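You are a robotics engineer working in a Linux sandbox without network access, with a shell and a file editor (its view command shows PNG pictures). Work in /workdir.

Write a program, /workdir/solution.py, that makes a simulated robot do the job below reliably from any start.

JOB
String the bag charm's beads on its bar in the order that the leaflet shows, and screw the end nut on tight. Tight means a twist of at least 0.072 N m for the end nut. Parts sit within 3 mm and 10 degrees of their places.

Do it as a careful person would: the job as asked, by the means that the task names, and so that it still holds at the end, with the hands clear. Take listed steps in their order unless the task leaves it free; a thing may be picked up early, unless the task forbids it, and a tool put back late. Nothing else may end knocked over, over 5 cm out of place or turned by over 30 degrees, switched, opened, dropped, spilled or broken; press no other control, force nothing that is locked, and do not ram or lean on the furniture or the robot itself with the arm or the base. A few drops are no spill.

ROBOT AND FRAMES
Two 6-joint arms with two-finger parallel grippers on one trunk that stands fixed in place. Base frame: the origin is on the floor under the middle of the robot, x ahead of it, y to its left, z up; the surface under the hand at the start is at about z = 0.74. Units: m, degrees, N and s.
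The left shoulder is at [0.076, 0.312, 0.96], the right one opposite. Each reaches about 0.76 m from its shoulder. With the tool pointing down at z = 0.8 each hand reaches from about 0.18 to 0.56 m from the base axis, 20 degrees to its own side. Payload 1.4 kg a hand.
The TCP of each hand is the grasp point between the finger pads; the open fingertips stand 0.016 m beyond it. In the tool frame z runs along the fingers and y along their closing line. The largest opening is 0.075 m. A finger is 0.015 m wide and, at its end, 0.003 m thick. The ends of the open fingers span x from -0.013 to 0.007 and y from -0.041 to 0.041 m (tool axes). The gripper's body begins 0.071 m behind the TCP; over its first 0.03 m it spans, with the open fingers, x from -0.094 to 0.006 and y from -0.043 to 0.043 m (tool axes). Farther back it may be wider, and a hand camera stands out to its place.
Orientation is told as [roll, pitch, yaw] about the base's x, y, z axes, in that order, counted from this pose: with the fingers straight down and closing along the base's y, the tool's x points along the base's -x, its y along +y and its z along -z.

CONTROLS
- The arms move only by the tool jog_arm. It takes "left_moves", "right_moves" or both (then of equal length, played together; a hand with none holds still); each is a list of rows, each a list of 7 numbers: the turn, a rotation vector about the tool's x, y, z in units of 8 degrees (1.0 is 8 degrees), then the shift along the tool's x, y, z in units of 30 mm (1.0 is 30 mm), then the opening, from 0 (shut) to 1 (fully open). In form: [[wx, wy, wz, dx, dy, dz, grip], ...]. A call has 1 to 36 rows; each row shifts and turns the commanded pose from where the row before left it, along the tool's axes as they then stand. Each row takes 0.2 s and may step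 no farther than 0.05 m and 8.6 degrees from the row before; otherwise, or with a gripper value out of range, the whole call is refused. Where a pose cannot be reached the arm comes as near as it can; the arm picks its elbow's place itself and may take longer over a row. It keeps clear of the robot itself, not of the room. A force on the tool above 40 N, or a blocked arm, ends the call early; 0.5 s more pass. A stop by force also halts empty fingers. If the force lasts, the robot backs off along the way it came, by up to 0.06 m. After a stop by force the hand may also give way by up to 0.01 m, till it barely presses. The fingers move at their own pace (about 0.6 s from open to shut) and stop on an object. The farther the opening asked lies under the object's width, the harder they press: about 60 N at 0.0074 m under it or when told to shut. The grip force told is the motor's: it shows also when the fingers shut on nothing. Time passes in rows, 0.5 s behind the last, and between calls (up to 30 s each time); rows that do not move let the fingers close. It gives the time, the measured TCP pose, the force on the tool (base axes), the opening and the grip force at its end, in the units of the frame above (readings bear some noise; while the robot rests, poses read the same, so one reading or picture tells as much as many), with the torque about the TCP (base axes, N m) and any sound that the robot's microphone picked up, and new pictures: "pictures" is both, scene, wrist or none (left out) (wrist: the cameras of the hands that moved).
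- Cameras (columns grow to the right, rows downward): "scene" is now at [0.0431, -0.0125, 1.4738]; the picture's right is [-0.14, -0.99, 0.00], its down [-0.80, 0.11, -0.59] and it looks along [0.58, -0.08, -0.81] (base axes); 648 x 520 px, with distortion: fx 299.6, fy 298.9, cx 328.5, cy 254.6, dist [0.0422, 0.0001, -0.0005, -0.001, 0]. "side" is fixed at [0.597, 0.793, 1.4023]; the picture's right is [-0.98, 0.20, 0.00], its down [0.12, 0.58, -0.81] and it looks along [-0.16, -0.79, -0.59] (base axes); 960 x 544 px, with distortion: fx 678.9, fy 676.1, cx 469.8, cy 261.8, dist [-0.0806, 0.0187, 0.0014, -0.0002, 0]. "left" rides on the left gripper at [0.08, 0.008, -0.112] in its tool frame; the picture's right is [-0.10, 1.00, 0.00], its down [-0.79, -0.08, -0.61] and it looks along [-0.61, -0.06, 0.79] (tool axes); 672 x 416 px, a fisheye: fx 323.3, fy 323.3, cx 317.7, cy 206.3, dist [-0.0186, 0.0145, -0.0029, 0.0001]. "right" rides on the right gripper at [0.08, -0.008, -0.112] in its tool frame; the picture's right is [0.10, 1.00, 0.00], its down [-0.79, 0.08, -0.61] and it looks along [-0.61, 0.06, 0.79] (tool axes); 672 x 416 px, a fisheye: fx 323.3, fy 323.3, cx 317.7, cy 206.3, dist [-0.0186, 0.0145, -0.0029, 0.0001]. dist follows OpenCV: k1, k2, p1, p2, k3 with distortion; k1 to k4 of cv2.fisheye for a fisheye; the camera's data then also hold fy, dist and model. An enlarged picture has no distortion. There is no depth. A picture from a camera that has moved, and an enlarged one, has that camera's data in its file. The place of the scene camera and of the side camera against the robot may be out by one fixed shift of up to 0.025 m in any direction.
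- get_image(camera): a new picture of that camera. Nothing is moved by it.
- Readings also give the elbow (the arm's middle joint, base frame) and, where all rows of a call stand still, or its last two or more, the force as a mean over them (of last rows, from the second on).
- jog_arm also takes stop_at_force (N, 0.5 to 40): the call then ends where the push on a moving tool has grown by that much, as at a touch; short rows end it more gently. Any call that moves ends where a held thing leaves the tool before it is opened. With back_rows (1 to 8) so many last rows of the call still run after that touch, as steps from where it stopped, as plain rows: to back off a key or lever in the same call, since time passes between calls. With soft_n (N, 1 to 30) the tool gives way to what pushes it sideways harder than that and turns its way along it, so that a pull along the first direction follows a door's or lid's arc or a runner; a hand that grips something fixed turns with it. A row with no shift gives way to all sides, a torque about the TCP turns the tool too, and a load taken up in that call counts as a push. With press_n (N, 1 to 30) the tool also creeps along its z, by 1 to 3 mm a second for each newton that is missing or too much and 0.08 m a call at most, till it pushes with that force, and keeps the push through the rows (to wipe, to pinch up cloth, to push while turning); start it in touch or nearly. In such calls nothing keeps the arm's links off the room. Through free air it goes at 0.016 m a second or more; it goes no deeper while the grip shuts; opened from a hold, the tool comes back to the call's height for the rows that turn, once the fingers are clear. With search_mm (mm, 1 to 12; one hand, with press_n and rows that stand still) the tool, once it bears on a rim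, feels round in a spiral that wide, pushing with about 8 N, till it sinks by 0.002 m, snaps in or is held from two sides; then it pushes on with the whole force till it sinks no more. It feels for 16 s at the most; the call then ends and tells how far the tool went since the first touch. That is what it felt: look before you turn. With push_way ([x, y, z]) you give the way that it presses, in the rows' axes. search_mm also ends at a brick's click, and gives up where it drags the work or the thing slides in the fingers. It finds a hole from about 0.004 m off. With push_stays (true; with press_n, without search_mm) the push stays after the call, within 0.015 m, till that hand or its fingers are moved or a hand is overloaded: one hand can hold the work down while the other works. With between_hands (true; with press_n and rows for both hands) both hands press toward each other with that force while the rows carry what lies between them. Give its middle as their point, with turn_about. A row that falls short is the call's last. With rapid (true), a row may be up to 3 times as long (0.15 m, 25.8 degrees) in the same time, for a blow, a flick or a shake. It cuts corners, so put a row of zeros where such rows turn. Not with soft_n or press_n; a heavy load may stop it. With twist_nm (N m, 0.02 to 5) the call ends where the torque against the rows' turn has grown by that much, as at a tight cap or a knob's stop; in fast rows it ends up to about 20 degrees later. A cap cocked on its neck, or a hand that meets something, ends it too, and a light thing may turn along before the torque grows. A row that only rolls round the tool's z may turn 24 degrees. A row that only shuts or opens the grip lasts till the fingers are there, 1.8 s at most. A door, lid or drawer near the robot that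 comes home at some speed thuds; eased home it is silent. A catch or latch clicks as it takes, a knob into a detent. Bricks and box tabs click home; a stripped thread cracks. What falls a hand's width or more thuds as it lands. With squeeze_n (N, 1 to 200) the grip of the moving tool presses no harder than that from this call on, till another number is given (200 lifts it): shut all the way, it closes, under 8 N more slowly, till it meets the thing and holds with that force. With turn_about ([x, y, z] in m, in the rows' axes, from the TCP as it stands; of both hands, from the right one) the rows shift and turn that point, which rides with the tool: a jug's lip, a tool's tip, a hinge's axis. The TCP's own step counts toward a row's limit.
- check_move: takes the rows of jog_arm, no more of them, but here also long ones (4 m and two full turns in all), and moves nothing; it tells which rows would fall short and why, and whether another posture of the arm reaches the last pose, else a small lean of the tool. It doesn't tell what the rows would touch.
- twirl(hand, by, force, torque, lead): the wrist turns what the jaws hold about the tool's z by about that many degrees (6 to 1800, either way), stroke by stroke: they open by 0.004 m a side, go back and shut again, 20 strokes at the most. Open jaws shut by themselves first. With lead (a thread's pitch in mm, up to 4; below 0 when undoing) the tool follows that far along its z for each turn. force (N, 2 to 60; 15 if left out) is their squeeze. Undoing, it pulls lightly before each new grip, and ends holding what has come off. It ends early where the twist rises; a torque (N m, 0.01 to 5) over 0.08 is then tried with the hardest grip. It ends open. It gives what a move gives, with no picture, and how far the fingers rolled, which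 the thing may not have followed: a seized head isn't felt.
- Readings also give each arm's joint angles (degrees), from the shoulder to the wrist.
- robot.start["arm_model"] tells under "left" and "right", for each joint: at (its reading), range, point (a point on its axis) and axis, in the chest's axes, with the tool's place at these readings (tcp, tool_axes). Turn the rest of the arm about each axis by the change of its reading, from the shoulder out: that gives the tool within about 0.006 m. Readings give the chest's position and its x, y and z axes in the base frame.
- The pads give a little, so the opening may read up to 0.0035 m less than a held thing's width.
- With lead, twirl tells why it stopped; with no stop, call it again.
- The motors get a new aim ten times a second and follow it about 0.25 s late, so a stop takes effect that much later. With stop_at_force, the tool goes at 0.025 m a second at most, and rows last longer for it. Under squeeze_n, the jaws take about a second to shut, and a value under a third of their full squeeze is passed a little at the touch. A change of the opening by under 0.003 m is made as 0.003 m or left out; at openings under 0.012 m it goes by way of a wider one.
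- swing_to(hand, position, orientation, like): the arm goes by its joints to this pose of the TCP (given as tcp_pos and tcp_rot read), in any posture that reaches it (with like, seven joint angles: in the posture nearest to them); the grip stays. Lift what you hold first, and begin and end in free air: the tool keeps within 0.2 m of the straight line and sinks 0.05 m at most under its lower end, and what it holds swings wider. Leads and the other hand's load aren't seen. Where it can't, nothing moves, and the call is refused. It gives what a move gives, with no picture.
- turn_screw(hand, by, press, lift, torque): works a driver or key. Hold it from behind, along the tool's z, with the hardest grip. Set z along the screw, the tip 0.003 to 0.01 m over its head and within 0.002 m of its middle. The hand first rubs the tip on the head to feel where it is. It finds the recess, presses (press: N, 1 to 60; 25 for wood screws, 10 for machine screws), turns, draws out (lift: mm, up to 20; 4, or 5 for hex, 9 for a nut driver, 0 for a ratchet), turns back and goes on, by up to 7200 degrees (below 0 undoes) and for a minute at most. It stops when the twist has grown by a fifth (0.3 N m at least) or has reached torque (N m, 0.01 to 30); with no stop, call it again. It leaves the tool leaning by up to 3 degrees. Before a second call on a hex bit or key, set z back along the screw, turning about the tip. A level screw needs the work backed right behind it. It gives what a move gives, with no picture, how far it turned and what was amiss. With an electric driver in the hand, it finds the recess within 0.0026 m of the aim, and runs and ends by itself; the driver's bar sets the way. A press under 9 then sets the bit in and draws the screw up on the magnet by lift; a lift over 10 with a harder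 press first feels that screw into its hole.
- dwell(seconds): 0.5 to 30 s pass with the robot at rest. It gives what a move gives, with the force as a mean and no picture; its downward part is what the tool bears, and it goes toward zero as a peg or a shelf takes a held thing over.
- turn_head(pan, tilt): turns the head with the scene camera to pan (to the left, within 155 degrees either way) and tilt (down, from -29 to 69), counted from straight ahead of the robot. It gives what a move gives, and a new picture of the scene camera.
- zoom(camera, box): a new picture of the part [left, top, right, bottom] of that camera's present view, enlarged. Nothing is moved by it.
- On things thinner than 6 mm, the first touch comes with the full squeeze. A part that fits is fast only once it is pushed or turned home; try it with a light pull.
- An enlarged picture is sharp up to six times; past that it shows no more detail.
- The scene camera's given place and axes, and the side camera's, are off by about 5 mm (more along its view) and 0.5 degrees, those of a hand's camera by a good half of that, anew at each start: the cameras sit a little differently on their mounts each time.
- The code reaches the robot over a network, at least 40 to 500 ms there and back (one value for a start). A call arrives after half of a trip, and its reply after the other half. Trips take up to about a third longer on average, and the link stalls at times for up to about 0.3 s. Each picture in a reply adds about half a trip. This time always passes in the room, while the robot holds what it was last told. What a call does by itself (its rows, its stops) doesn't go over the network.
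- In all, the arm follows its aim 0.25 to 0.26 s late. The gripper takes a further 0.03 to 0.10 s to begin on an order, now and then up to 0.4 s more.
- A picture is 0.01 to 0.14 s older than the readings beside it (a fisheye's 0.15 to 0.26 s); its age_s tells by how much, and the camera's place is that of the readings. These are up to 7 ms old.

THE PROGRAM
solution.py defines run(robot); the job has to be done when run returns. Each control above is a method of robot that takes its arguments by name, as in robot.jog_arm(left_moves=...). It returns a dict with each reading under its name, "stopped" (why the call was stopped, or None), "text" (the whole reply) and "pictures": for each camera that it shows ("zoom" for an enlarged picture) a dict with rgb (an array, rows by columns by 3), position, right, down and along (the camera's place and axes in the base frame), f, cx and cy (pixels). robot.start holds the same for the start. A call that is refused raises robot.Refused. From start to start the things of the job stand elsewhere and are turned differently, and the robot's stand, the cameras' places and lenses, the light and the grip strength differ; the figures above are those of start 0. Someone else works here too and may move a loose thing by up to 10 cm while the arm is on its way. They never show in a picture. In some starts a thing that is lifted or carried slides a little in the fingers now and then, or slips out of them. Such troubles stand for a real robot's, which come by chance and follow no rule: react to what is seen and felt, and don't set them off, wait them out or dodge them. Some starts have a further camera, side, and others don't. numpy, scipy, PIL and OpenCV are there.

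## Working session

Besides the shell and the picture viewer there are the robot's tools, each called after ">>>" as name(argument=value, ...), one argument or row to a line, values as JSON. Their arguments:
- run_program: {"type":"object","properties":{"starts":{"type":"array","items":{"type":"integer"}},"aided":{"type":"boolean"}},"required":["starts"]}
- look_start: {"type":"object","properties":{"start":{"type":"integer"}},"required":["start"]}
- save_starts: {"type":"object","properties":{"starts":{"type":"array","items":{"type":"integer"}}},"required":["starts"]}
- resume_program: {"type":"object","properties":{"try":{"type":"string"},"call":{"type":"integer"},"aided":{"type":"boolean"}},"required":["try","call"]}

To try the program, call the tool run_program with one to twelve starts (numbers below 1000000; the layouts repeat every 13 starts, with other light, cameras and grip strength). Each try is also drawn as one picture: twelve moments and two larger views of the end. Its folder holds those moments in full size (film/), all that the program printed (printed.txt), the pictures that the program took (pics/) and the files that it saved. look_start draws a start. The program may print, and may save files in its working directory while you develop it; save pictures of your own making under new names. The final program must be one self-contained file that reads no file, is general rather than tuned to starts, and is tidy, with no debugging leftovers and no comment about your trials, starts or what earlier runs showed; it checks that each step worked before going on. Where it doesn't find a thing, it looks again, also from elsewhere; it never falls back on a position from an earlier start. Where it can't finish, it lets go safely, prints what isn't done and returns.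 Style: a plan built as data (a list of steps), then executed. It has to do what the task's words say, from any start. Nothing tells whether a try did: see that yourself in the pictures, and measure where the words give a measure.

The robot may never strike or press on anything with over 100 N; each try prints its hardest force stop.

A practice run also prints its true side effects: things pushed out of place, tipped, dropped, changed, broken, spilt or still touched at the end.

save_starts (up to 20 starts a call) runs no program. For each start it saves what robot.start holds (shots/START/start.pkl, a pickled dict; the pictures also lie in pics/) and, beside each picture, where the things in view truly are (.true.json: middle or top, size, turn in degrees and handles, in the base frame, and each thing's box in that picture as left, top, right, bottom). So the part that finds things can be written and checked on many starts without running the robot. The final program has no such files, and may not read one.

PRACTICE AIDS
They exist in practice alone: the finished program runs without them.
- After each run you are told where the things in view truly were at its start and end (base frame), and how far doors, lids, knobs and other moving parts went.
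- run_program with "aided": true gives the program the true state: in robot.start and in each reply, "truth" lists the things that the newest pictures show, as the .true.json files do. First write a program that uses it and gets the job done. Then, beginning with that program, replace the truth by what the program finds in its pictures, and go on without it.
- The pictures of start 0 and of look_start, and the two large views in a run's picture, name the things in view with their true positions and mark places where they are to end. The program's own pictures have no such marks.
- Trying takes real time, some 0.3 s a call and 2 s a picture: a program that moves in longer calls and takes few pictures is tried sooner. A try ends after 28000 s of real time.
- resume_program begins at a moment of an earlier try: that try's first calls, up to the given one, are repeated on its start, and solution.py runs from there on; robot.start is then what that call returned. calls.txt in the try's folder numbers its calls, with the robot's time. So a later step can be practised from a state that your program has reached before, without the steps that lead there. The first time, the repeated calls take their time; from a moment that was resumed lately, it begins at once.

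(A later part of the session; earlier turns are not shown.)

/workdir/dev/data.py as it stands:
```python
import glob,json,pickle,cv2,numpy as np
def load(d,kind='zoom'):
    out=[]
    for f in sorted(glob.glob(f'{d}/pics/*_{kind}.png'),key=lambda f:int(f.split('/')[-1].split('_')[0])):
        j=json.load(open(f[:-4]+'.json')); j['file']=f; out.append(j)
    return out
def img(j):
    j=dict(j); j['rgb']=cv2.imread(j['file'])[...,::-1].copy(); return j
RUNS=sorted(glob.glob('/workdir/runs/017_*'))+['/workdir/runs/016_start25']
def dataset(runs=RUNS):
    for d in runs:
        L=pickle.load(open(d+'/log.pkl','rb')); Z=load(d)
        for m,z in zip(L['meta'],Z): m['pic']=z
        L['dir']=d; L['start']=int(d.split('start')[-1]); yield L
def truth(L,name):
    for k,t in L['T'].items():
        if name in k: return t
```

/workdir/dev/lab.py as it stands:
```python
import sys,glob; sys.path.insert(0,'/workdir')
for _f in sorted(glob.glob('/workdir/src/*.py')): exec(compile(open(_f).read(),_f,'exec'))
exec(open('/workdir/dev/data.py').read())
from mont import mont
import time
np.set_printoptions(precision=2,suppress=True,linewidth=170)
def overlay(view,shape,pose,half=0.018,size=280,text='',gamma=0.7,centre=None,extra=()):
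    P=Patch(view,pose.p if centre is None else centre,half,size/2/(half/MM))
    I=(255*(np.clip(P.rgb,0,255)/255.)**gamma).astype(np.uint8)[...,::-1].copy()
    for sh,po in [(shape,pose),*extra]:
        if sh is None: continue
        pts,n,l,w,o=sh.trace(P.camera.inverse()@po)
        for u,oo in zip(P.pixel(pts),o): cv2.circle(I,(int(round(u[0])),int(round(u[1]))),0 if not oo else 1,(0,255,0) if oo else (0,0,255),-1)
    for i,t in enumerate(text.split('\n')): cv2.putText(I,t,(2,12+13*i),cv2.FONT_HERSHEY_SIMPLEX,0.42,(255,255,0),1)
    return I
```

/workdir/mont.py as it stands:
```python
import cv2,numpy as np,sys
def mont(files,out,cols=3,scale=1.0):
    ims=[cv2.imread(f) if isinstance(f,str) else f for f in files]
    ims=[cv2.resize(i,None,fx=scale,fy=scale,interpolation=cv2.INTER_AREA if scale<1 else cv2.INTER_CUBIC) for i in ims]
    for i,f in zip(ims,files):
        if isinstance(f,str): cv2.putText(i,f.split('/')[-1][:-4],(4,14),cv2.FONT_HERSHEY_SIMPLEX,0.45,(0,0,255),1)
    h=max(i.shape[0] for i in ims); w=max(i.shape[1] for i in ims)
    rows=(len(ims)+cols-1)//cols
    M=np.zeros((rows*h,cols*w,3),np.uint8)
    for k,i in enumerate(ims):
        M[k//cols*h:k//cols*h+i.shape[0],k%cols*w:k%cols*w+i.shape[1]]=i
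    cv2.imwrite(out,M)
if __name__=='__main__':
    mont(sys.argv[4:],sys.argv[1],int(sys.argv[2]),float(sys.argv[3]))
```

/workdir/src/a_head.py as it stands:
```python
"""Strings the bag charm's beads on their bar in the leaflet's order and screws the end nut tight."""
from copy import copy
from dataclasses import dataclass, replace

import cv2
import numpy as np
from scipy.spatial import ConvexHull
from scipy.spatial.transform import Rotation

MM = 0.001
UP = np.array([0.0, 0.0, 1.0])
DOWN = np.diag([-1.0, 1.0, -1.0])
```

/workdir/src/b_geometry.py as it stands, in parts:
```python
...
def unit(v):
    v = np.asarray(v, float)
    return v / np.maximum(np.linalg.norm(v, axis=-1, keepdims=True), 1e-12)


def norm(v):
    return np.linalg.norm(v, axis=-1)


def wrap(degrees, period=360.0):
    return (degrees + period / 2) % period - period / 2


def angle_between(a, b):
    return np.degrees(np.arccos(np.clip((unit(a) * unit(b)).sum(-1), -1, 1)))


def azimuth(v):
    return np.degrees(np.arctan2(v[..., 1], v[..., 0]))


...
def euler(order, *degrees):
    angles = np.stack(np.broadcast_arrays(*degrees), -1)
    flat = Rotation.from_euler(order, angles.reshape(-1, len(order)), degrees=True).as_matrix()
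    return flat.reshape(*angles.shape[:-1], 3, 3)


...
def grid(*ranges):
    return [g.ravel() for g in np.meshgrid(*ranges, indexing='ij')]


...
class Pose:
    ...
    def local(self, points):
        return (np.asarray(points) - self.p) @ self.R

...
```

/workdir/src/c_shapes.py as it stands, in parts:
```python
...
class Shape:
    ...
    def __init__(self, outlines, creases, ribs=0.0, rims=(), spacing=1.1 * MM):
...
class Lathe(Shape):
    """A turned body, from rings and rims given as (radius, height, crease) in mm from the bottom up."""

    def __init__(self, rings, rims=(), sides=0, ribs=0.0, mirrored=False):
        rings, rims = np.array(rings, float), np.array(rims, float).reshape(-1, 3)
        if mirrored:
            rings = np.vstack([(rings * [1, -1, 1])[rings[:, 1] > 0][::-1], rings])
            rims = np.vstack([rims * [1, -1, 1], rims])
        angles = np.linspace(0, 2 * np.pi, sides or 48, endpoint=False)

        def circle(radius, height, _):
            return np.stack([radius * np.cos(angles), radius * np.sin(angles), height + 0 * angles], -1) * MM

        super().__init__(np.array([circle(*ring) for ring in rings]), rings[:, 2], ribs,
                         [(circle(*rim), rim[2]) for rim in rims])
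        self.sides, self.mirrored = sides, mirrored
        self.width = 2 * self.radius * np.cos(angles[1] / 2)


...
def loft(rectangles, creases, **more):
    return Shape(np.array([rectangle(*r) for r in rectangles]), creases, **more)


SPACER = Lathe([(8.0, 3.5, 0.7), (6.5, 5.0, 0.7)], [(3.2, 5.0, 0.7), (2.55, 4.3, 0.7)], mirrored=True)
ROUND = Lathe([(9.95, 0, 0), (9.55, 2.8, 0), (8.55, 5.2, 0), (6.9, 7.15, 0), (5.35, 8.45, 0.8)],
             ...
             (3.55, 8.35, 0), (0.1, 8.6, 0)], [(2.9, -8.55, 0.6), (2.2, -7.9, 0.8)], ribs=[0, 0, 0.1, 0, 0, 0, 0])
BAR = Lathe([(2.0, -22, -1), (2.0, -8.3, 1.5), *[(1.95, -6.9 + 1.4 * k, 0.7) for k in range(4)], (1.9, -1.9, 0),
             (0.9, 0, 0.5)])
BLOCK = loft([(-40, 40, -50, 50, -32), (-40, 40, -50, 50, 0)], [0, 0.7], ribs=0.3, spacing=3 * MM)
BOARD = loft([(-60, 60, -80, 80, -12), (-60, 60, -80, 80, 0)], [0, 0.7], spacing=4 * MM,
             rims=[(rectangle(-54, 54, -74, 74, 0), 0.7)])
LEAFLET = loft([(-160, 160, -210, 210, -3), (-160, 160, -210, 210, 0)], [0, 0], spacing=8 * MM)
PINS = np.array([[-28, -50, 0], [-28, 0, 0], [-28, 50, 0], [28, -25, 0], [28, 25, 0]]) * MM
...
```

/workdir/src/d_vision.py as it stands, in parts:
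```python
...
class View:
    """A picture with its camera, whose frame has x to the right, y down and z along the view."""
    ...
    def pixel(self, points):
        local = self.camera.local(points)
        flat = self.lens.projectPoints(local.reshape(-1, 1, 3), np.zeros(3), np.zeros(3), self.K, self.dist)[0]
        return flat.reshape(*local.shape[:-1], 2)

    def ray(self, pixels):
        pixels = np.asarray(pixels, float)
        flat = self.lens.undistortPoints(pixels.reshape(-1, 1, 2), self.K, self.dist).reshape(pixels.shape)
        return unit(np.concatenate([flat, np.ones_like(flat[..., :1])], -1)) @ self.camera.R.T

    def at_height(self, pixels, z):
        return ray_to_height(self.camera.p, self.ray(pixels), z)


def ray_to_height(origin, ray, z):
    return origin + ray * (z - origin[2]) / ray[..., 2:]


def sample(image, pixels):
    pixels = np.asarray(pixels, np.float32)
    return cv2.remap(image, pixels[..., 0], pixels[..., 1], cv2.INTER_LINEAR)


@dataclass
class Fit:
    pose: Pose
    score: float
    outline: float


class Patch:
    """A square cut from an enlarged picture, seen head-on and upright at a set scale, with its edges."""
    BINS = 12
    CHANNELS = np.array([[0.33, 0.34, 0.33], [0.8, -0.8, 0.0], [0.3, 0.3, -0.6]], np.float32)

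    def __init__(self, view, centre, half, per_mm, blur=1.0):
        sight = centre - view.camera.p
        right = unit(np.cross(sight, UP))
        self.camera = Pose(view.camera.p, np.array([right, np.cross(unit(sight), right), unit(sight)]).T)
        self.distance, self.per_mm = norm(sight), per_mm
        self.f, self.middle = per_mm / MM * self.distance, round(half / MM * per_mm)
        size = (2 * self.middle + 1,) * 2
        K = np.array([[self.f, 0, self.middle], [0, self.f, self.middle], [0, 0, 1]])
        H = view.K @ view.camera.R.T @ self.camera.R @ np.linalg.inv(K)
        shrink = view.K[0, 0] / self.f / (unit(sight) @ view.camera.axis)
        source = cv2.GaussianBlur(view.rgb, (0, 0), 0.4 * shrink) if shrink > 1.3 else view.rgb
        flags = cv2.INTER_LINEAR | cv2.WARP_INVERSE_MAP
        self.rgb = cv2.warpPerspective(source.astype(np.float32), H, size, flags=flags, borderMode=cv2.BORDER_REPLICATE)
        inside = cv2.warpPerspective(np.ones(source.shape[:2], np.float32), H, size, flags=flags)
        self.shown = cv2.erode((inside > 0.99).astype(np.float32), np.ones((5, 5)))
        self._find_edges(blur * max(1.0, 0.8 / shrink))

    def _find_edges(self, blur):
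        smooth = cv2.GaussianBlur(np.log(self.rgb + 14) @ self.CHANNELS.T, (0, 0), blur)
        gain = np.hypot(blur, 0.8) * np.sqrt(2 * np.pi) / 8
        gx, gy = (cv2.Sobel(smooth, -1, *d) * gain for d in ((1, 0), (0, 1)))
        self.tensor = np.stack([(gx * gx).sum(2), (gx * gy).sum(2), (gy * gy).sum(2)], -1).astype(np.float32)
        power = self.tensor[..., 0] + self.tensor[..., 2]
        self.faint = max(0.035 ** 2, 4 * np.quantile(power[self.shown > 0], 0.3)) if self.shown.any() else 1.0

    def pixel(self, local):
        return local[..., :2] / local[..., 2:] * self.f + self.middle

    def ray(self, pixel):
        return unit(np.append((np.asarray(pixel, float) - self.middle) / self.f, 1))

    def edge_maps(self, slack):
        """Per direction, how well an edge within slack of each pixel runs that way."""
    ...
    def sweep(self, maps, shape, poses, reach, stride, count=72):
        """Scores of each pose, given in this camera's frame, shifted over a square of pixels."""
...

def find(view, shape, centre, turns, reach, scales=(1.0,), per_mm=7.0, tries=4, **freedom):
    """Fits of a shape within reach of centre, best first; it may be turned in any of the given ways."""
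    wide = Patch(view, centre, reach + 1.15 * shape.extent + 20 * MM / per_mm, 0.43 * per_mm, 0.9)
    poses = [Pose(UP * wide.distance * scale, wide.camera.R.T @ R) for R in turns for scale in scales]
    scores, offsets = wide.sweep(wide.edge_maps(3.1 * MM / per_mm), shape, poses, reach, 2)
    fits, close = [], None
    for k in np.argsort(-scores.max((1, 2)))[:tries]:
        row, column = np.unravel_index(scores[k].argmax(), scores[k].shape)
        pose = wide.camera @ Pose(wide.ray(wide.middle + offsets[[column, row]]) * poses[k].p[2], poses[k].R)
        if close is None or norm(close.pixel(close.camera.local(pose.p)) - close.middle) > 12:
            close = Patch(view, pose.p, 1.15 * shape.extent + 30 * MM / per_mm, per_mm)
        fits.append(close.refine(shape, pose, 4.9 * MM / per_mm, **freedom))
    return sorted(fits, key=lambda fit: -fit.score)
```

View /tmp/m1.png

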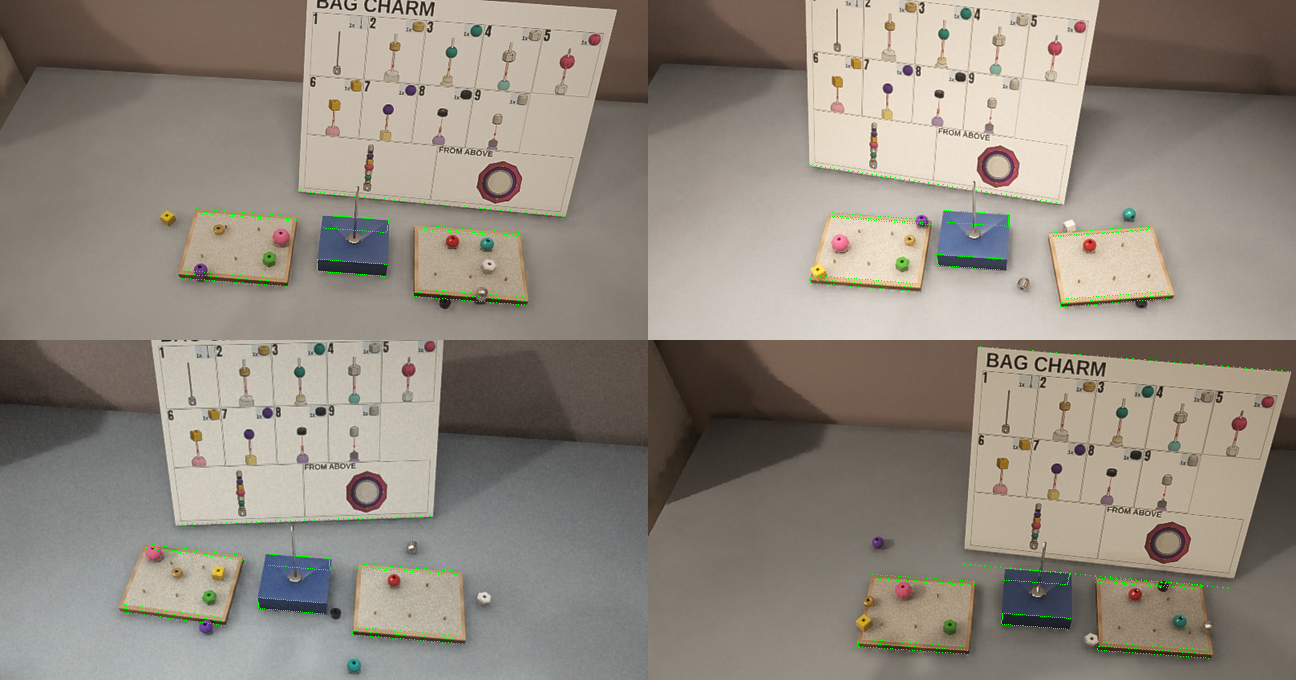

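```bash
cd /workdir && python - <<'E'
s=open('src/c_shapes.py').read()
s=s.replace("LEAFLET = loft([(-160, 160, -210, 210, -3), (-160, 160, -210, 210, 0)], [0, 0], spacing=8 * MM)","LEAFLET = loft([(-148.5, 148.5, -210, 210, -3), (-148.5, 148.5, -210, 210, 0)], [0, 0], spacing=8 * MM)")
s=s.replace("def __init__(self, rings, rims=(), sides=0, ribs=0.0, mirrored=False):","def __init__(self, rings, rims=(), sides=0, ribs=0.0, mirrored=False, rests=(0,)):")
s=s.replace('''    """A turned body, from rings and rims given as (radius, height, crease) in mm from the bottom up."""''','''    """A turned body, from rings and rims given as (radius, height, crease) in mm from the bottom up.

    rests lists the tilts of its axis at which it can lie on a flat top.
    """''')
s=s.replace('''        self.sides, self.mirrored = sides, mirrored
        self.width = 2 * self.radius * np.cos(angles[1] / 2)
''','''        self.sides, self.mirrored, self.rests = sides, mirrored, rests
        self.width = 2 * self.radius * np.cos(angles[1] / 2)

    def attitudes(self, tilts, step=12):
        """The ways that it can be turned with its axis at these tilts, leaving out those that look alike."""
        spins = np.arange(0, 360 / self.sides - 1, step) if self.sides else [0]
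        found = []
        for tilt in tilts:
            span = 180 if tilt == 90 and self.mirrored else 360
            count = max(1, round(span * np.sin(np.radians(tilt)) / step))
            flat = [180 / self.sides] if self.sides and tilt in self.rests[1:] else spins
            found.append(euler('ZYZ', *grid(np.arange(count) * span / count, [tilt], flat)))
        return np.concatenate(found)
''')
a=s.index('SPACER = Lathe'); b=s.index('BAR = Lathe')
s=s[:a]+'''SPACER = Lathe([(8.0, 3.5, 0.7), (6.5, 5.0, 0.7)], [(3.2, 5.0, 0.7), (2.55, 4.3, 0.7)], mirrored=True, rests=(0, 90))
ROUND = Lathe([(9.95, 0, 0), (9.55, 2.8, 0), (8.55, 5.2, 0), (6.9, 7.15, 0), (5.35, 8.45, 0.8)],
              [(3.2, 8.45, 0.7), (2.5, 7.8, 0.7)], mirrored=True, rests=(0, 51, 78))
MELON = Lathe([(13.5, 0, 0), (13.0, 3.4, 0), (11.9, 6.4, 0), (9.8, 8.8, 0), (8.45, 10.55, 0.8)],
              [(3.2, 10.55, 0.7), (2.45, 9.95, 0.7)], sides=10, ribs=0.15, mirrored=True, rests=(0, 55, 79))
HEXAGON = Lathe([(10.5, 5.55, 0.6), (8.45, 7.55, 0.6)], [(3.2, 7.55, 0.7), (2.4, 6.95, 0.7)],
                sides=6, ribs=0.6, mirrored=True, rests=(0, 90))
CUBE = Lathe([(11.5, 6.45, 0.5), (10.0, 8.0, 0.5)], [(3.55, 8.0, 0.7), (2.85, 7.4, 0.7)],
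             sides=4, ribs=0.7, mirrored=True, rests=(0, 90))
NUT = Lathe([(7.05, -8.55, 0.5), (7.9, -7.85, 0), (8.2, -7.05, 0), (8.2, 1.65, 0), (7.9, 2.45, 0.9), (6.95, 5.85, 0),
             (3.55, 8.35, 0), (0.1, 8.6, 0)], [(2.9, -8.55, 0.6), (2.2, -7.9, 0.8)], ribs=[0, 0, 0.1, 0, 0, 0, 0],
            rests=(0, 88))
'''+s[b:]
s+='''

@dataclass(frozen=True)
class Kind:
    """A part's shape and colour: hue in degrees, saturation, and brightness against the table, each as a range."""
    name: str
    shape: Lathe
    hue: tuple = (-180, 180)
    saturation: tuple = (0.35, 1.0)
    brightness: tuple = (0.2, 3.0)

    def misfit(self, colour):
        """Zero for a colour within the ranges, one where it has become unlikely."""
        hue, saturation, brightness = cv2.cvtColor(np.float32([[colour]]), cv2.COLOR_RGB2HSV)[0, 0]
        off_hue = abs(wrap(hue - np.mean(self.hue))) - np.ptp(self.hue) / 2
        off_saturation = max(self.saturation[0] - saturation, saturation - self.saturation[1])
        off_brightness = max(self.brightness[0] / max(brightness, 0.01), brightness / self.brightness[1]) - 1
        return max(0.0, off_hue / 14, off_saturation / 0.17, off_brightness / 0.5)


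END_NUT = Kind('end nut', NUT, saturation=(0, 0.28), brightness=(0.55, 1.2))
BEADS = [Kind('black spacer bead', SPACER, saturation=(0, 0.4), brightness=(0.01, 0.42)),
         Kind('gold spacer bead', SPACER, (32, 45), (0.42, 0.72), (0.5, 1.6)),
         Kind('green hexagon bead', HEXAGON, (88, 118)),
         Kind('pink melon bead', MELON, (-26, -10)),
         Kind('purple round bead', ROUND, (255, 290)),
         Kind('red round bead', ROUND, (-5, 10), (0.5, 1.0)),
         Kind('teal round bead', ROUND, (158, 188)),
         Kind('white hexagon bead', HEXAGON, saturation=(0, 0.18), brightness=(0.95, 3.0)),
         Kind('yellow cube bead', CUBE, (40, 58), (0.55, 1.0), (0.6, 3.0))]
'''
open('src/c_shapes.py','w').write(s)
s=open('src/d_vision.py').read()
s=s.replace('''        return ray_to_height(self.camera.p, self.ray(pixels), z)
''','''        return ray_to_height(self.camera.p, self.ray(pixels), z)

    def drop(self, point, z):
        """Where the line of sight through a point is at height z."""
        return ray_to_height(self.camera.p, point - self.camera.p, z)

    def shows(self, points, border=2):
        pixels = self.pixel(points)
        return ((pixels > border) & (pixels < np.array(self.rgb.shape[1::-1]) - border)).all(-1)

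    def colour(self, points):
        """The median colour at those of the points that are in the picture."""
        seen = points[self.shows(points)]
        return np.median(sample(self.rgb, self.pixel(seen)[None])[0], axis=0) if len(seen) else np.full(3, 128.0)

    def colour_about(self, centre, radius):
        angles, radii = grid(np.arange(0, 2 * np.pi, 0.3), radius * np.array([0.55, 0.7, 0.85, 1.0]))
        return self.colour(centre + np.column_stack([radii * np.cos(angles), radii * np.sin(angles)])
                           @ self.camera.R.T[:2])
''')
open('src/d_vision.py','w').write(s)
s=open('src/a_head.py').read()
s=s.replace("DOWN = np.diag([-1.0, 1.0, -1.0])\n","DOWN = np.diag([-1.0, 1.0, -1.0])\nTABLE = 0.74\n")
open('src/a_head.py','w').write(s)
E
cat > src/e_survey.py <<'E'


# ------------------------------------------------------------------------------------------------ survey

BOARD_TOP, BLOCK_TOP, LEAFLET_MIDDLE, LEAFLET_TILT = TABLE - BOARD.bottom, TABLE - BLOCK.bottom, TABLE + 0.131, 60
BAR_ABOVE_BLOCK = 0.117


@dataclass
class Sighting:
    kind: Kind
    pose: Pose
    score: float


def apart(found, distance):
    """The best of each cluster, best first."""
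    kept = []
    for one in sorted(found, key=lambda one: -one.score):
        if all(norm(one.pose.p - other.pose.p) > distance for other in kept):
            kept.append(one)
    return kept


def covers(view, corners, point, margin=0.0):
    """Whether the point lies within the outline of a convex body in the picture, or within margin of it."""
    hull = cv2.convexHull(view.pixel(corners).astype(np.float32))
    pixels_off = -cv2.pointPolygonTest(hull, tuple(map(float, view.pixel(point))), True)
    return pixels_off * norm(point - view.camera.p) / view.K[0, 0] < margin


def scan(view, shape, height, turns, per_mm, least, taken=()):
    """Poses of a large thing whose middle is at a known height, anywhere in the picture but on taken ones."""
    def settled(fit):
        return replace(fit, pose=Pose(view.drop(fit.pose.p, height), fit.pose.R))

    seeds = np.column_stack(grid(np.arange(0.33, 0.9, 0.1), np.arange(-0.5, 0.55, 0.1), [height]))
    rough = [settled(find(view, shape, seed, turns, 0.055, per_mm=per_mm, tries=1, tilt=3)[0])
             for seed in seeds[view.shows(seeds)]]
    free = [fit for fit in rough if not any(covers(view, corners, fit.pose.p) for corners in taken)]
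    fine = [settled(find(view, shape, fit.pose.p, turns, 0.012, (0.97, 1, 1.03), 1.3 * per_mm, tilt=3)[0])
            for fit in apart(free, shape.extent)[:4]]
    return [fit.pose for fit in apart(fine, shape.extent) if fit.score > least]


def level(pose):
    return Pose(pose.p, euler('Z', azimuth(pose.R[:, 0])))


@dataclass
class Furniture:
    leaflet: Pose
    boards: list
    block: Pose

    @classmethod
    def seen_in(cls, view):
        yaws = np.arange(-20, 21, 4)
        leaflets = scan(view, LEAFLET, LEAFLET_MIDDLE, euler('ZY', yaws, -LEAFLET_TILT), 0.5, 450)
        taken = [leaflet.place(LEAFLET.corners) for leaflet in leaflets[:1]]
        boards = scan(view, BOARD, BOARD_TOP, euler('Z', yaws), 1.2, 260, taken)
        taken += [board.place(BOARD.corners) for board in boards]
        blocks = scan(view, BLOCK, BLOCK_TOP, euler('Z', yaws), 1.3, 120, taken)
        return cls(leaflets[0], [level(board) for board in boards], level(blocks[0])) if leaflets and blocks else None

    @property
    def tip(self):
        return self.block.p + BAR_ABOVE_BLOCK * UP

    def floor(self, points, inset=0.0):
        """The height of the top under each point; a board or the block counts from inset inside its edge."""
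        height = np.full(np.shape(points)[:-1], TABLE)
        for pose, shape in [(board, BOARD) for board in self.boards] + [(self.block, BLOCK)]:
            over = (np.abs(pose.local(points)[..., :2]) < shape.corners[:, :2].max(0) - inset).all(-1)
            height = np.where(over, pose.p[2], height)
        return height

    def rest(self, view, point, rise):
        """Where a thing lies that is seen in line with the point and has its middle rise above its top."""
        for top in BLOCK_TOP, BOARD_TOP:
            place = view.drop(point, top + rise)
            if abs(self.floor(place, 5 * MM) - top) < MM:
                return place
        return view.drop(point, TABLE + rise)

    def table_colour(self, view, near):
        points = np.column_stack(grid(np.arange(0.25, 0.7, 0.02), np.arange(-0.6, 0.6, 0.02), [TABLE]))
        points = points[view.shows(points) & (self.floor(points, -0.03) == TABLE)]
        return view.colour(points[np.argsort(norm(points - near))[:50]])


def small_things(view, centre):
    """Points in line with everything in an enlarged picture that has a bead's size and a closed outline."""
    patch = Patch(view, centre, 0.2, 2.0)
    maps = patch.edge_maps(1.0 * MM)
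    pose = Pose(UP * patch.distance, patch.camera.R.T)
    scores = [patch.sweep(maps, shape, [pose], 0.185, 2) for shape in (SPACER, ROUND, MELON, CUBE, NUT)]
    best, offsets = np.max([score[0] for score, _ in scores], axis=0).astype(np.float32), scores[0][1]
    rows, columns = np.nonzero((best == cv2.dilate(best, np.ones((13, 13)))) & (best > 3))
    order = np.argsort(-best[rows, columns])
    return [patch.camera.place(patch.ray(patch.middle + offsets[[columns[k], rows[k]]]) * patch.distance)
            for k in order]


def sight_parts(view, centre, furniture):
    """The beads and nuts that lie about in an enlarged picture of the scene camera."""
    bar = np.array([furniture.block.p, furniture.tip, furniture.tip + [0, MM, 0]])
    spots = [point for point in small_things(view, centre) if view.shows(point, 12)
             and not covers(view, furniture.leaflet.place(LEAFLET.corners), point, -8 * MM)
             and not covers(view, bar, point, 9 * MM)]
    sightings = []
    for point in spots[:30]:
        place = furniture.rest(view, point, 8 * MM)
        grey = furniture.table_colour(view, place)
        for kind in BEADS + [END_NUT]:
            if kind.misfit(view.colour_about(place, 5 * MM) / grey) < 1.5:
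                shape = kind.shape
                fit = find(view, shape, place, shape.attitudes(shape.rests, 15), 5 * MM, per_mm=5, tries=3,
                           depth=2 * MM, tilt=8)[0]
                misfit = kind.misfit(view.colour_about(fit.pose.p, 0.7 * shape.radius) / grey)
                pose = Pose(furniture.rest(view, fit.pose.p, shape.depth(fit.pose.R)), fit.pose.R)
                sightings.append(Sighting(kind, pose, fit.score / shape.extent * 10 * MM * (1 - 0.6 * misfit)))
    return [sighting for sighting in sightings if sighting.score > 5]
E
cat > /tmp/b.py <<'E'
exec(open('/workdir/dev/lab.py').read())
from multiprocessing import Pool
def job(L):
    cv2.setNumThreads(1)
    t0=time.time(); v=View(img(L['meta'][0]['pic'])); F=Furniture.seen_in(v); t1=time.time(); S=[]
    for m in L['meta']:
        if m['what']=='tile':
            v=View(img(m['pic'])); c=v.at_height([324,260],0.75)
            S+=[(s.kind.name,s.pose.p,s.pose.R,s.score,m['pic']) for s in sight_parts(v,c,F)]
    return dict(start=L['start'],T=L['T'],F=(F.leaflet.p,[b.p for b in F.boards],F.block.p),S=S,dt=(t1-t0,time.time()-t1))
with Pool(2) as p: out=p.map(job,list(dataset()))
pickle.dump(out,open('/tmp/sv.pkl','wb'))
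E
cat > /tmp/c.py <<'E'
exec(open('/workdir/dev/lab.py').read())
K={k.name:k for k in BEADS+[END_NUT]}; ims=[]
for o in pickle.load(open('/tmp/sv.pkl','rb')):
    S=[]
    for n,p,R,s,pic in o['S']: x=Sighting(K[n],Pose(p,R),s); x.pic=pic; S.append(x)
    S=apart(S,0.012); off=np.array([0.55,0,0])*[1,0,0]-o['F'][2]*[1,0,0]; s=f"{o['start']%13:2d} b{len(o['F'][1])} "
    E={n:[(x,np.array(t['centre'])-x.pose.p) for x in S if x.kind.name==n] for n,t in o['T'].items() if n in K}
    off=np.median([e[0][1] for e in E.values() if e],axis=0)
    for n in ['gold spacer bead','teal round bead','white hexagon bead','pink melon bead','yellow cube bead','purple round bead','black spacer bead','end nut']:
        good=[x for x,e in E[n] if norm(e-off)<0.012]; bad=[x for x,e in E[n] if norm(e-off)>=0.012]
        tt=o['T'][n]['tilt']; tt=min(tt,180-tt); ft=good and angle_between(good[0].pose.axis,UP); ft=good and min(ft,180-ft)
        s+=f"{n[:2]} {good[0].score if good else 0:2.0f}/{bad[0].score if bad else 0:2.0f}{'T' if good and abs(ft-tt)>20 else ' '} "
        if not good or (bad and bad[0].score>0.6*good[0].score):
            for x in good[:1]+bad[:1]: ims.append(overlay(View(img(x.pic)),x.kind.shape,x.pose,half=0.025,size=150,text=f"{o['start']%13} {n[:5]} {x.score:.0f} {'ok' if x in good else 'BAD'}"))
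    print(s,len(S),(off*1e3).round(0),np.round(o['dt']))
if ims: mont(ims[:40],'/tmp/m1.png',10,1)
E
time python /tmp/b.py && python /tmp/c.py
```

```text
 0 b2 go 39/ 5  te 21/ 0  wh 39/ 0  pi 34/ 0  ye 31/ 0  pu  0/33  bl 37/ 0  en  0/16   11 [ 3. -4. -1.] [ 6. 11.]
 1 b2 go 49/ 0  te 18/ 0  wh 18/ 0  pi 38/ 0  ye 33/ 0  pu 29/ 0  bl 15/ 0  en 24/ 5   11 [-2.  5. -1.] [6. 8.]
 2 b2 go 30/ 0  te 10/ 0T wh 35/ 0  pi 28/ 0  ye 20/ 0  pu 27/ 0  bl 26/12  en 20/ 0   11 [ 9. 12. -1.] [ 6. 12.]
 3 b2 go 28/ 0  te 12/ 0  wh 31/ 0  pi 20/ 0  ye 19/ 0  pu 11/ 0  bl 19/ 9  en  0/ 0   11 [24. -1. -1.] [ 6. 15.]
 4 b2 go 24/ 0  te 19/ 0T wh 39/ 0  pi 34/ 0  ye 25/ 0  pu  0/33  bl 33/ 0  en 24/ 0   10 [ 2. 13. -1.] [ 6. 12.]
 5 b2 go 48/ 6  te  0/24  wh 35/ 0  pi 44/ 0  ye 14/ 0  pu 24/ 0  bl  0/32  en 12/ 0   13 [18. -2. -1.] [6. 9.]
 6 b2 go 38/ 7  te 26/ 0  wh 32/ 0  pi 15/ 0  ye 33/ 0  pu 26/ 0  bl  0/35  en  0/12   11 [-1. -4. -1.] [ 6. 12.]
real	1m51.850s
user	3m18.261s
sys	0m14.394s
Traceback (most recent call last):
  File "/tmp/c.py", line 14, in <module>
    for x in good[:1]+bad[:1]: ims.append(overlay(View(img(x.pic)),x.kind.shape,x.pose,half=0.025,size=150,text=f"{o['start']%13} {n[:5]} {x.score:.0f} {'ok' if x in good else 'BAD'}"))
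                                                                                                                                                                 ^^^^^^^^^
  File "<string>", line 13, in __eq__
  File "<string>", line 12, in __eq__
ValueError: The truth value of an array with more than one element is ambiguous. Use a.any() or a.all()
```

```bash
cd /workdir && python - <<'E'
s=open('src/e_survey.py').read()
a=s.index('    def floor(self'); b=s.index('    def table_colour')
s=s[:a]+'''    @property
    def tops(self):
        return [(board, BOARD) for board in self.boards] + [(self.block, BLOCK)]

    def floor(self, points, border=0.0):
        """The height of the top under each point; boards and the block count as wider by border."""
        height = np.full(np.shape(points)[:-1], TABLE)
        for pose, shape in self.tops:
            height = np.where(outside(pose, shape, points) < border, pose.p[2], height)
        return height

    def rest(self, view, point, rise):
        """Where a thing lies that is seen in line with the point and has its middle rise above its top."""
        on_table = view.drop(point, TABLE + rise)
        for pose, shape in self.tops:
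            on_top = view.drop(point, pose.p[2] + rise)
            if outside(pose, shape, on_top) + outside(pose, shape, on_table) < 7 * MM:
                return on_top
        return on_table

'''+s[b:]
s=s.replace("self.floor(points, -0.03)","self.floor(points, 0.03)")
s=s.replace('''def level(pose):''','''def outside(pose, shape, points):
    """How far the points are outside the plan of a box; below zero inside it."""
    return (np.abs(pose.local(points)[..., :2]) - shape.corners[:, :2].max(0)).max(-1)


def level(pose):''')
s=s.replace("@dataclass\nclass Sighting","@dataclass(eq=False)\nclass Sighting")
open('src/e_survey.py','w').write(s)
E
python /tmp/b.py && python /tmp/c.py
```

```text
 0 b2 go 39/ 5  te 21/ 0  wh 39/ 0  pi 34/ 0  ye 31/ 0  pu 26/ 0  bl 37/ 0  en 19/ 0   11 [ 3. -4. -1.] [ 6. 10.]
 1 b2 go 49/ 0  te 18/ 0  wh 18/ 0  pi 38/ 0  ye 33/ 0  pu 29/ 0  bl 15/ 0  en 24/ 5   11 [-2.  5. -1.] [6. 8.]
 2 b2 go 30/ 0  te 10/ 0T wh 35/ 0  pi 28/ 0  ye 20/ 0  pu 27/ 0  bl 26/12  en 20/ 0   12 [ 9. 12. -1.] [ 6. 11.]
 3 b2 go 28/ 0  te 12/ 0  wh 31/ 0  pi 20/ 0  ye 19/ 0  pu 11/ 0  bl 19/ 6  en  0/ 0   10 [24. -1. -1.] [ 6. 13.]
 4 b2 go 24/ 0  te 19/ 0T wh 39/ 0  pi 34/ 0  ye 25/ 0  pu 23/ 0  bl 33/ 0  en 24/ 0   10 [ 2. 15. -1.] [ 5. 11.]
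 5 b2 go 43/ 6  te 15/24  wh 35/ 0  pi 44/ 0  ye 14/ 0  pu 24/ 0  bl 22/ 7  en 12/ 0   13 [18. -3. -1.] [5. 8.]
 6 b2 go 38/ 7  te 26/ 0  wh 32/ 0  pi 15/ 0  ye 33/ 0  pu 26/ 0  bl 35/ 0  en 11/ 0   11 [-1. -5. -1.] [ 5. 10.]
 7 b2 go  0/ 0  te 15/ 0  wh 13/ 0T pi 26/ 0  ye 26/ 0  pu 24/ 0  bl 28/ 0  en 11/ 0   9 [ -0. -17.  -1.] [ 5. 10.]
 8 b2 go  0/53  te  9/ 0  wh 39/ 0  pi 29/ 0  ye 19/ 0  pu 17/ 0  bl 20/ 5  en 14/ 0   11 [-4. -1. -1.] [ 6. 10.]
 9 b2 go 36/ 9  te 17/ 0  wh 46/ 0  pi 39/ 0  ye 20/ 0  pu 16/ 0  bl 29/ 0  en  8/ 8   12 [ 5. 11. -1.] [6. 8.]
10 b2 go 27/ 0  te 13/ 0  wh 45/ 0  pi 34/ 0  ye 25/ 0  pu 13/ 0  bl 37/ 0  en 28/ 0   10 [ 3.  2. -1.] [6. 9.]
11 b2 go 32/ 0  te 13/ 0  wh 36/ 0  pi 31/ 0  ye 26/ 0  pu 19/ 0  bl 27/ 0  en  8/ 0   10 [ 6. -1. -1.] [ 6. 11.]
12 b2 go 48/ 0  te 20/ 0  wh 41/ 0  pi 34/ 0  ye 13/ 0  pu 26/ 0  bl 37/ 0  en 12/ 0   10 [ 9. 11. -1.] [ 5. 11.]
```

View /tmp/m1.png

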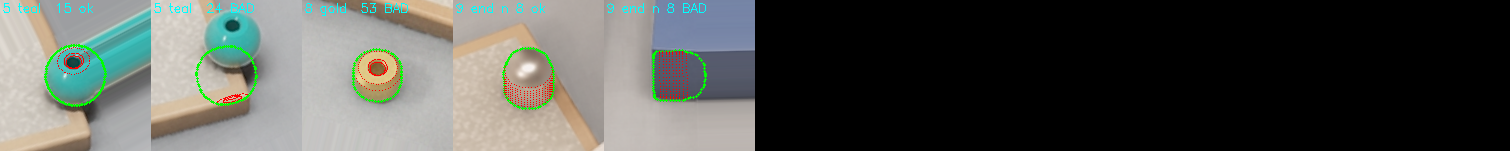

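```bash
cd /workdir && sed -i 's/5 \* MM, per_mm=5, tries=3,/5 * MM, per_mm=3.6, tries=3,/' src/e_survey.py && python - <<'E'
s=open('/workdir/src/e_survey.py').read()
s=s.replace("view.shows(point, 12)","view.shows(point, 24)")
open('/workdir/src/e_survey.py','w').write(s)
s=open('/tmp/b.py').read()
s=s.replace("F=Furniture.seen_in(v);","F=FF[L['start']];")
s=s.replace("def job(L):","""import os
if os.path.exists('/tmp/ff.pkl'): FF=pickle.load(open('/tmp/ff.pkl','rb'))
else:
    FF={L['start']:Furniture.seen_in(View(img(L['meta'][0]['pic']))) for L in dataset()}; pickle.dump(FF,open('/tmp/ff.pkl','wb'))
def job(L):""")
open('/tmp/b.py','w').write(s)
s=open('/tmp/c.py').read()
s=s.replace("        if not good or","""        if not good or good[0].score<14:
            L=[L for L in dataset() if L['start']==o['start']][0]; c=np.array(o['T'][n]['centre'])-off
            V=[View(img(m['pic'])) for m in L['meta'] if m['what']=='tile']; v=min(V,key=lambda v:norm(v.pixel(c)-[324,260]))
            ims.append(overlay(v,None,Pose(c,np.eye(3)),half=0.025,size=150,text=f"{o['start']%13} {n[:5]}"))
        if not good or good[0].score<14 or""")
open('/tmp/c.py','w').write(s)
E
python /tmp/b.py && python /tmp/c.py
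```

```text
Still running in the background as job /tmp/bash_jobs.1000/9d119c59f726 (pid 3408).
```

View /tmp/m1.png

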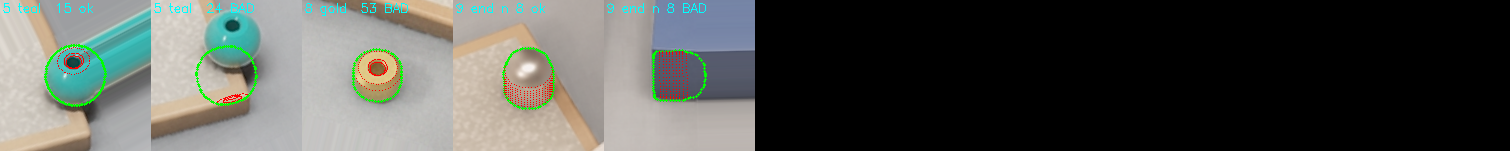

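```bash
cd /workdir; ls /tmp/bash_jobs.1000/9d119c59f726; ps aux | grep "b.py" | head -5; kill -- -$(cat /tmp/bash_jobs.1000/9d119c59f726/pid) 2>/dev/null; ls -la /tmp/ff.pkl; timeout 400 python /tmp/b.py && python /tmp/c.py
```

```text
pid
stderr
stdout
waiter
agent     3543  0.0  0.0   4320  2696 ?        S    06:58   0:00 grep b.py
-rw-r--r-- 1 agent agent 9409 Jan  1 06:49 /tmp/ff.pkl
 0 b2 go 43/ 6  te 25/ 0  wh 40/ 0  pi 42/ 0  ye 38/ 0  pu 34/ 0  bl 46/ 0  en 22/ 0   11 [ 3. -3. -1.] [0. 9.]
 1 b2 go 52/ 0  te 28/ 0  wh 21/ 0  pi 44/ 0  ye 35/ 0  pu 35/ 0  bl 21/ 0  en 27/10   11 [-2.  5. -1.] [0. 7.]
 2 b2 go 36/ 0  te 17/ 0T wh 41/ 0  pi 33/ 0  ye 24/ 0  pu 32/ 0  bl 34/ 8  en 24/ 0   12 [ 9. 12. -1.] [ 0. 10.]
 3 b2 go 38/ 0  te 18/ 0  wh 35/ 0  pi 26/ 0  ye 25/ 0  pu 16/ 0  bl 26/ 8  en  7/ 5   12 [24. -3. -1.] [ 0. 12.]
 4 b2 go 28/ 0  te 27/ 0T wh 45/ 0  pi 39/ 0  ye 30/ 6  pu 30/ 0  bl 40/ 0  en 26/ 6   12 [ 2. 15. -1.] [ 0. 11.]
 5 b2 go 49/ 8  te 21/10  wh 39/ 0  pi 50/ 0  ye 26/ 0  pu 28/ 0  bl 33/ 8  en 13/ 5   14 [18. -3. -1.] [0. 7.]
 6 b2 go 45/ 7  te 30/ 0  wh 35/ 0  pi 22/ 0  ye 34/ 0  pu 32/ 0  bl 42/ 0  en 13/ 6   12 [-1. -5. -1.] [0. 9.]
 7 b2 go  0/ 8  te 21/ 0  wh 19/ 0T pi 32/ 0  ye 34/ 0  pu 25/ 0  bl 37/ 0  en 15/ 0   12 [  0. -16.  -1.] [0. 9.]
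 8 b2 go  0/60  te 15/ 0  wh 41/ 0  pi 36/ 0  ye 24/ 0  pu 23/ 0  bl 27/ 6  en 16/ 0   12 [-4. -2. -1.] [0. 9.]
 9 b2 go 45/ 9  te 25/ 0  wh 49/ 0  pi 43/ 0  ye 27/ 0  pu 22/ 0  bl 39/ 0  en 12/ 5   12 [ 5. 11. -1.] [0. 7.]
10 b2 go 32/ 9  te 19/ 0  wh 50/ 0  pi 41/ 0  ye 32/ 0  pu 19/ 0  bl 45/ 0  en 30/ 0   11 [ 3.  2. -1.] [0. 8.]
11 b2 go 38/ 0  te 19/ 0  wh 38/ 0  pi 35/ 0  ye 32/ 0  pu 24/ 0  bl 36/ 0  en 11/ 6   12 [ 6. -1. -1.] [ 0. 10.]
12 b2 go 54/ 6  te 26/ 0  wh 45/ 0  pi 40/ 0  ye 16/ 0  pu 32/ 0  bl 45/10  en 16/ 0   13 [ 9. 11. -1.] [ 0. 10.]
```

View /tmp/m1.png

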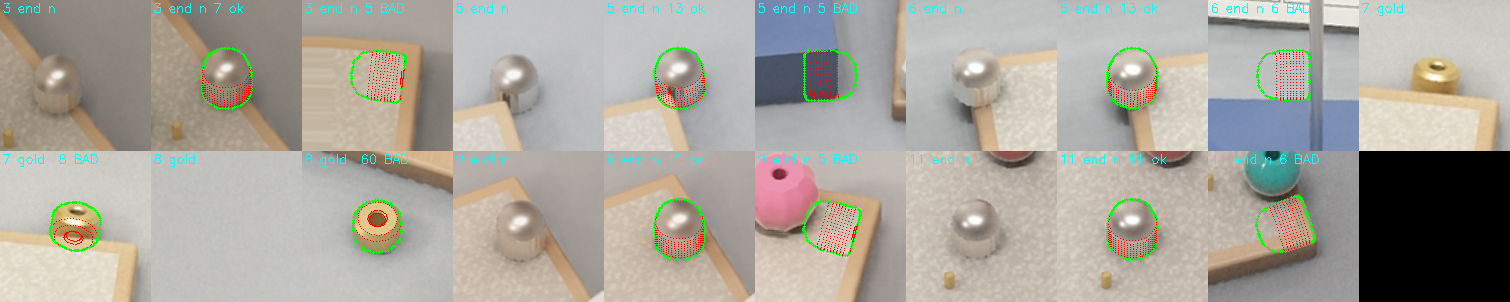

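```bash
cd /workdir && python - <<'E'
s=open('src/c_shapes.py').read()
a=s.index('@dataclass(frozen=True)'); b=s.index('BEADS = [')
s=s[:a]+'''@dataclass(frozen=True)
class Kind:
    """A part's shape and looks: ranges of hue, saturation and brightness against the table, and its least gloss."""
    name: str
    shape: Lathe
    hue: tuple = (-180, 180)
    saturation: tuple = (0.35, 1.0)
    brightness: tuple = (0.2, 3.0)
    gloss: float = 0.0

    def misfit(self, colours):
        """Zero for colours within the ranges, one where they have become unlikely."""
        hue, saturation, brightness = cv2.cvtColor(np.float32([[np.median(colours, 0)]]), cv2.COLOR_RGB2HSV)[0, 0]
        brightness = max(brightness, 0.02)
        gloss = np.ptp(np.quantile(colours.max(1), [0.1, 0.97])) / brightness
        return max(0.0, (abs(wrap(hue - np.mean(self.hue))) - np.ptp(self.hue) / 2) / 14,
                   max(self.saturation[0] - saturation, saturation - self.saturation[1]) / 0.17,
                   (max(self.brightness[0] / brightness, brightness / self.brightness[1]) - 1) / 0.5,
                   (self.gloss - gloss) / 0.2)


END_NUT = Kind('end nut', NUT, saturation=(0, 0.28), brightness=(0.55, 1.2), gloss=0.3)
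'''+s[b:]
open('src/c_shapes.py','w').write(s)
s=open('src/d_vision.py').read()
a=s.index('    def colour(self'); b=s.index('def ray_to_height')
s=s[:a]+'''    def colours(self, points):
        """The colours at those of the points that are in the picture."""
        seen = points[self.shows(points)]
        return sample(self.rgb, self.pixel(seen)[None])[0] + 1.0 if len(seen) else np.full((1, 3), 128.0)

    def colours_about(self, centre, radius):
        across = np.column_stack(grid(*[np.linspace(-radius, radius, 13)] * 2))
        return self.colours(centre + across[norm(across) <= radius] @ self.camera.R.T[:2])


'''+s[b:]
s=s.replace("def __init__(self, view, centre, half, per_mm, blur=1.0):","def __init__(self, view, centre, half, per_mm, blur=1.0, hidden=()):")
s=s.replace('''        self._find_edges(blur * max(1.0, 0.8 / shrink))
''','''        self._find_edges(blur * max(1.0, 0.8 / shrink))
        for corners in hidden:
            outline = cv2.convexHull(self.pixel(self.camera.local(corners)).round().astype(np.int32))
            cv2.fillConvexPoly(self.shown, outline, 0)
            cv2.polylines(self.shown, [outline], True, 0, round(2 * per_mm))
''')
s=s.replace('''with its edges."""
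    BINS''','''with its edges.

    What lies behind the hidden bodies, each given by its corners, is left out.
    """
    BINS''')
s=s.replace("per_mm=7.0, tries=4, **freedom):","per_mm=7.0, tries=4, hidden=(), **freedom):")
s=s.replace("0.43 * per_mm, 0.9)","0.43 * per_mm, 0.9, hidden)").replace("30 * MM / per_mm, per_mm)","30 * MM / per_mm, per_mm, 1.0, hidden)")
s=s.replace('''"""Fits of a shape within reach of centre, best first; it may be turned in any of the given ways."""''','''"""The best fit of a shape within reach of centre; it may be turned in any of the given ways."""''')
s=s.replace("    return sorted(fits, key=lambda fit: -fit.score)\n","    return max(fits, key=lambda fit: fit.score)\n")
open('src/d_vision.py','w').write(s)
s=open('src/e_survey.py').read()
s=s.replace("tilt=3)[0])","tilt=3))")
s=s.replace("return view.colour(points[np.argsort(norm(points - near))[:50]])","return np.median(view.colours(points[np.argsort(norm(points - near))[:50]]), 0)")
a=s.index('def sight_parts')
s=s[:a]+'''def sight(view, kind, place, grey, furniture):
    """Fits a part at a place in the scene camera's picture, also as lying half hidden behind a board or the block."""
    shape = kind.shape
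    fit = find(view, shape, place, shape.attitudes(shape.rests, 15), 5 * MM, per_mm=3.6, tries=3, depth=2 * MM, tilt=8)
    rest = furniture.rest(view, fit.pose.p, shape.depth(fit.pose.R))
    behind = view.drop(place, TABLE + 7 * MM)
    for top, body in furniture.tops:
        corners = top.place(body.corners)
        if 0 < outside(top, body, behind) < 0.04 and covers(view, corners, behind + 5 * MM * unit(top.p - behind)) \\
                and norm(top.p - view.camera.p) < norm(behind - view.camera.p):
            part = find(view, shape, behind, shape.attitudes(range(0, 91, 22), 20), 7 * MM, per_mm=3.6,
                        hidden=[corners], depth=2 * MM)
            if part.score > fit.score:
                fit, rest = part, view.drop(part.pose.p, TABLE + shape.depth(part.pose.R))
    misfit = kind.misfit(view.colours_about(fit.pose.p, 0.7 * shape.radius) / grey)
    return Sighting(kind, Pose(rest, fit.pose.R), (fit.score + 3) * 10 * MM / shape.extent * max(0.0, 1 - 0.6 * misfit))


def sight_parts(view, centre, furniture):
    """The beads and nuts that lie about in an enlarged picture."""
    bar = np.array([furniture.block.p, furniture.tip, furniture.tip + [0, MM, 0]])
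    spots = [point for point in small_things(view, centre) if view.shows(point, 24)
             and not covers(view, furniture.leaflet.place(LEAFLET.corners), point, -8 * MM)
             and not covers(view, bar, point, 9 * MM)]
    sightings = []
    for point in spots[:30]:
        place = furniture.rest(view, point, 8 * MM)
        grey = furniture.table_colour(view, place)
        colours = view.colours_about(place, 5.5 * MM) / grey
        sightings += [sight(view, kind, place, grey, furniture) for kind in BEADS + [END_NUT]
                      if kind.misfit(colours) < 1.3]
    return [sighting for sighting in sightings if sighting.score > 6]
'''
open('src/e_survey.py','w').write(s)
E
timeout 500 python /tmp/b.py && python /tmp/c.py
```

```text
 0 b2 go 47/ 9  te 28/ 0  wh 43/ 0  pi 45/ 0  ye 40/ 0  pu 37/ 0  bl 49/ 0  en 25/ 0   11 [ 3. -3. -1.] [0. 8.]
 1 b2 go 56/ 0  te 31/ 0  wh 23/ 6  pi 46/ 0  ye 38/ 0  pu 38/ 0  bl 24/ 7  en 30/13   13 [-2.  5. -1.] [0. 7.]
 2 b2 go 40/ 0  te 20/ 0T wh 43/ 0  pi 36/ 0  ye 26/ 0  pu 35/ 0  bl 37/11  en 27/ 0   11 [ 9. 12. -1.] [0. 9.]
 3 b2 go 41/ 0  te 21/ 0  wh 38/ 0  pi 29/ 0  ye 27/ 0  pu 19/ 0  bl 30/12  en 10/ 0   12 [24. -3. -1.] [ 0. 13.]
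 4 b2 go 31/ 8  te 30/ 0T wh 48/ 0  pi 42/ 0  ye 32/ 7  pu 33/ 0  bl 44/ 0  en 29/ 0   12 [ 2. 15. -1.] [ 0. 12.]
 5 b2 go 53/ 0  te 24/ 0  wh 41/ 8  pi 52/ 0  ye 29/ 0  pu 31/ 0  bl 36/11  en 16/ 0   13 [18. -3. -1.] [0. 9.]
 6 b2 go 48/10  te 33/ 0  wh 37/ 0  pi 24/ 0  ye 36/ 0  pu 35/ 0  bl 45/ 0  en 16/ 0   11 [-1. -5. -1.] [ 0. 11.]
 7 b2 go 29/12  te 24/ 0  wh 21/ 0T pi 34/ 0  ye 36/ 0  pu 28/ 0  bl 40/ 8  en 17/ 0   14 [  0. -16.  -1.] [ 0. 11.]
 8 b2 go  0/63  te 18/ 0  wh 43/ 0  pi 39/ 0  ye 27/ 0  pu 26/ 0  bl 31/ 9  en 18/ 0   12 [-4. -2. -1.] [ 0. 10.]
 9 b2 go 48/11  te 28/ 0  wh 51/ 0  pi 45/ 0  ye 30/ 0  pu 25/ 0  bl 42/ 0  en 14/ 8   13 [ 5. 11. -1.] [0. 9.]
10 b2 go 36/12  te 22/ 0  wh 52/ 0  pi 43/ 0  ye 35/ 0  pu 22/ 0  bl 48/ 6  en 33/ 0   12 [ 3.  2. -1.] [0. 9.]
11 b2 go 42/ 0  te 22/ 0  wh 40/ 0  pi 37/ 0  ye 35/ 0  pu 27/ 0  bl 39/ 9  en 13/ 9   12 [ 6. -1. -1.] [ 0. 12.]
12 b2 go 57/ 9  te 29/ 0  wh 48/ 0  pi 42/ 0  ye 18/ 0  pu 35/ 0  bl 48/13  en 19/ 0   12 [ 9. 11. -1.] [ 0. 13.]
```

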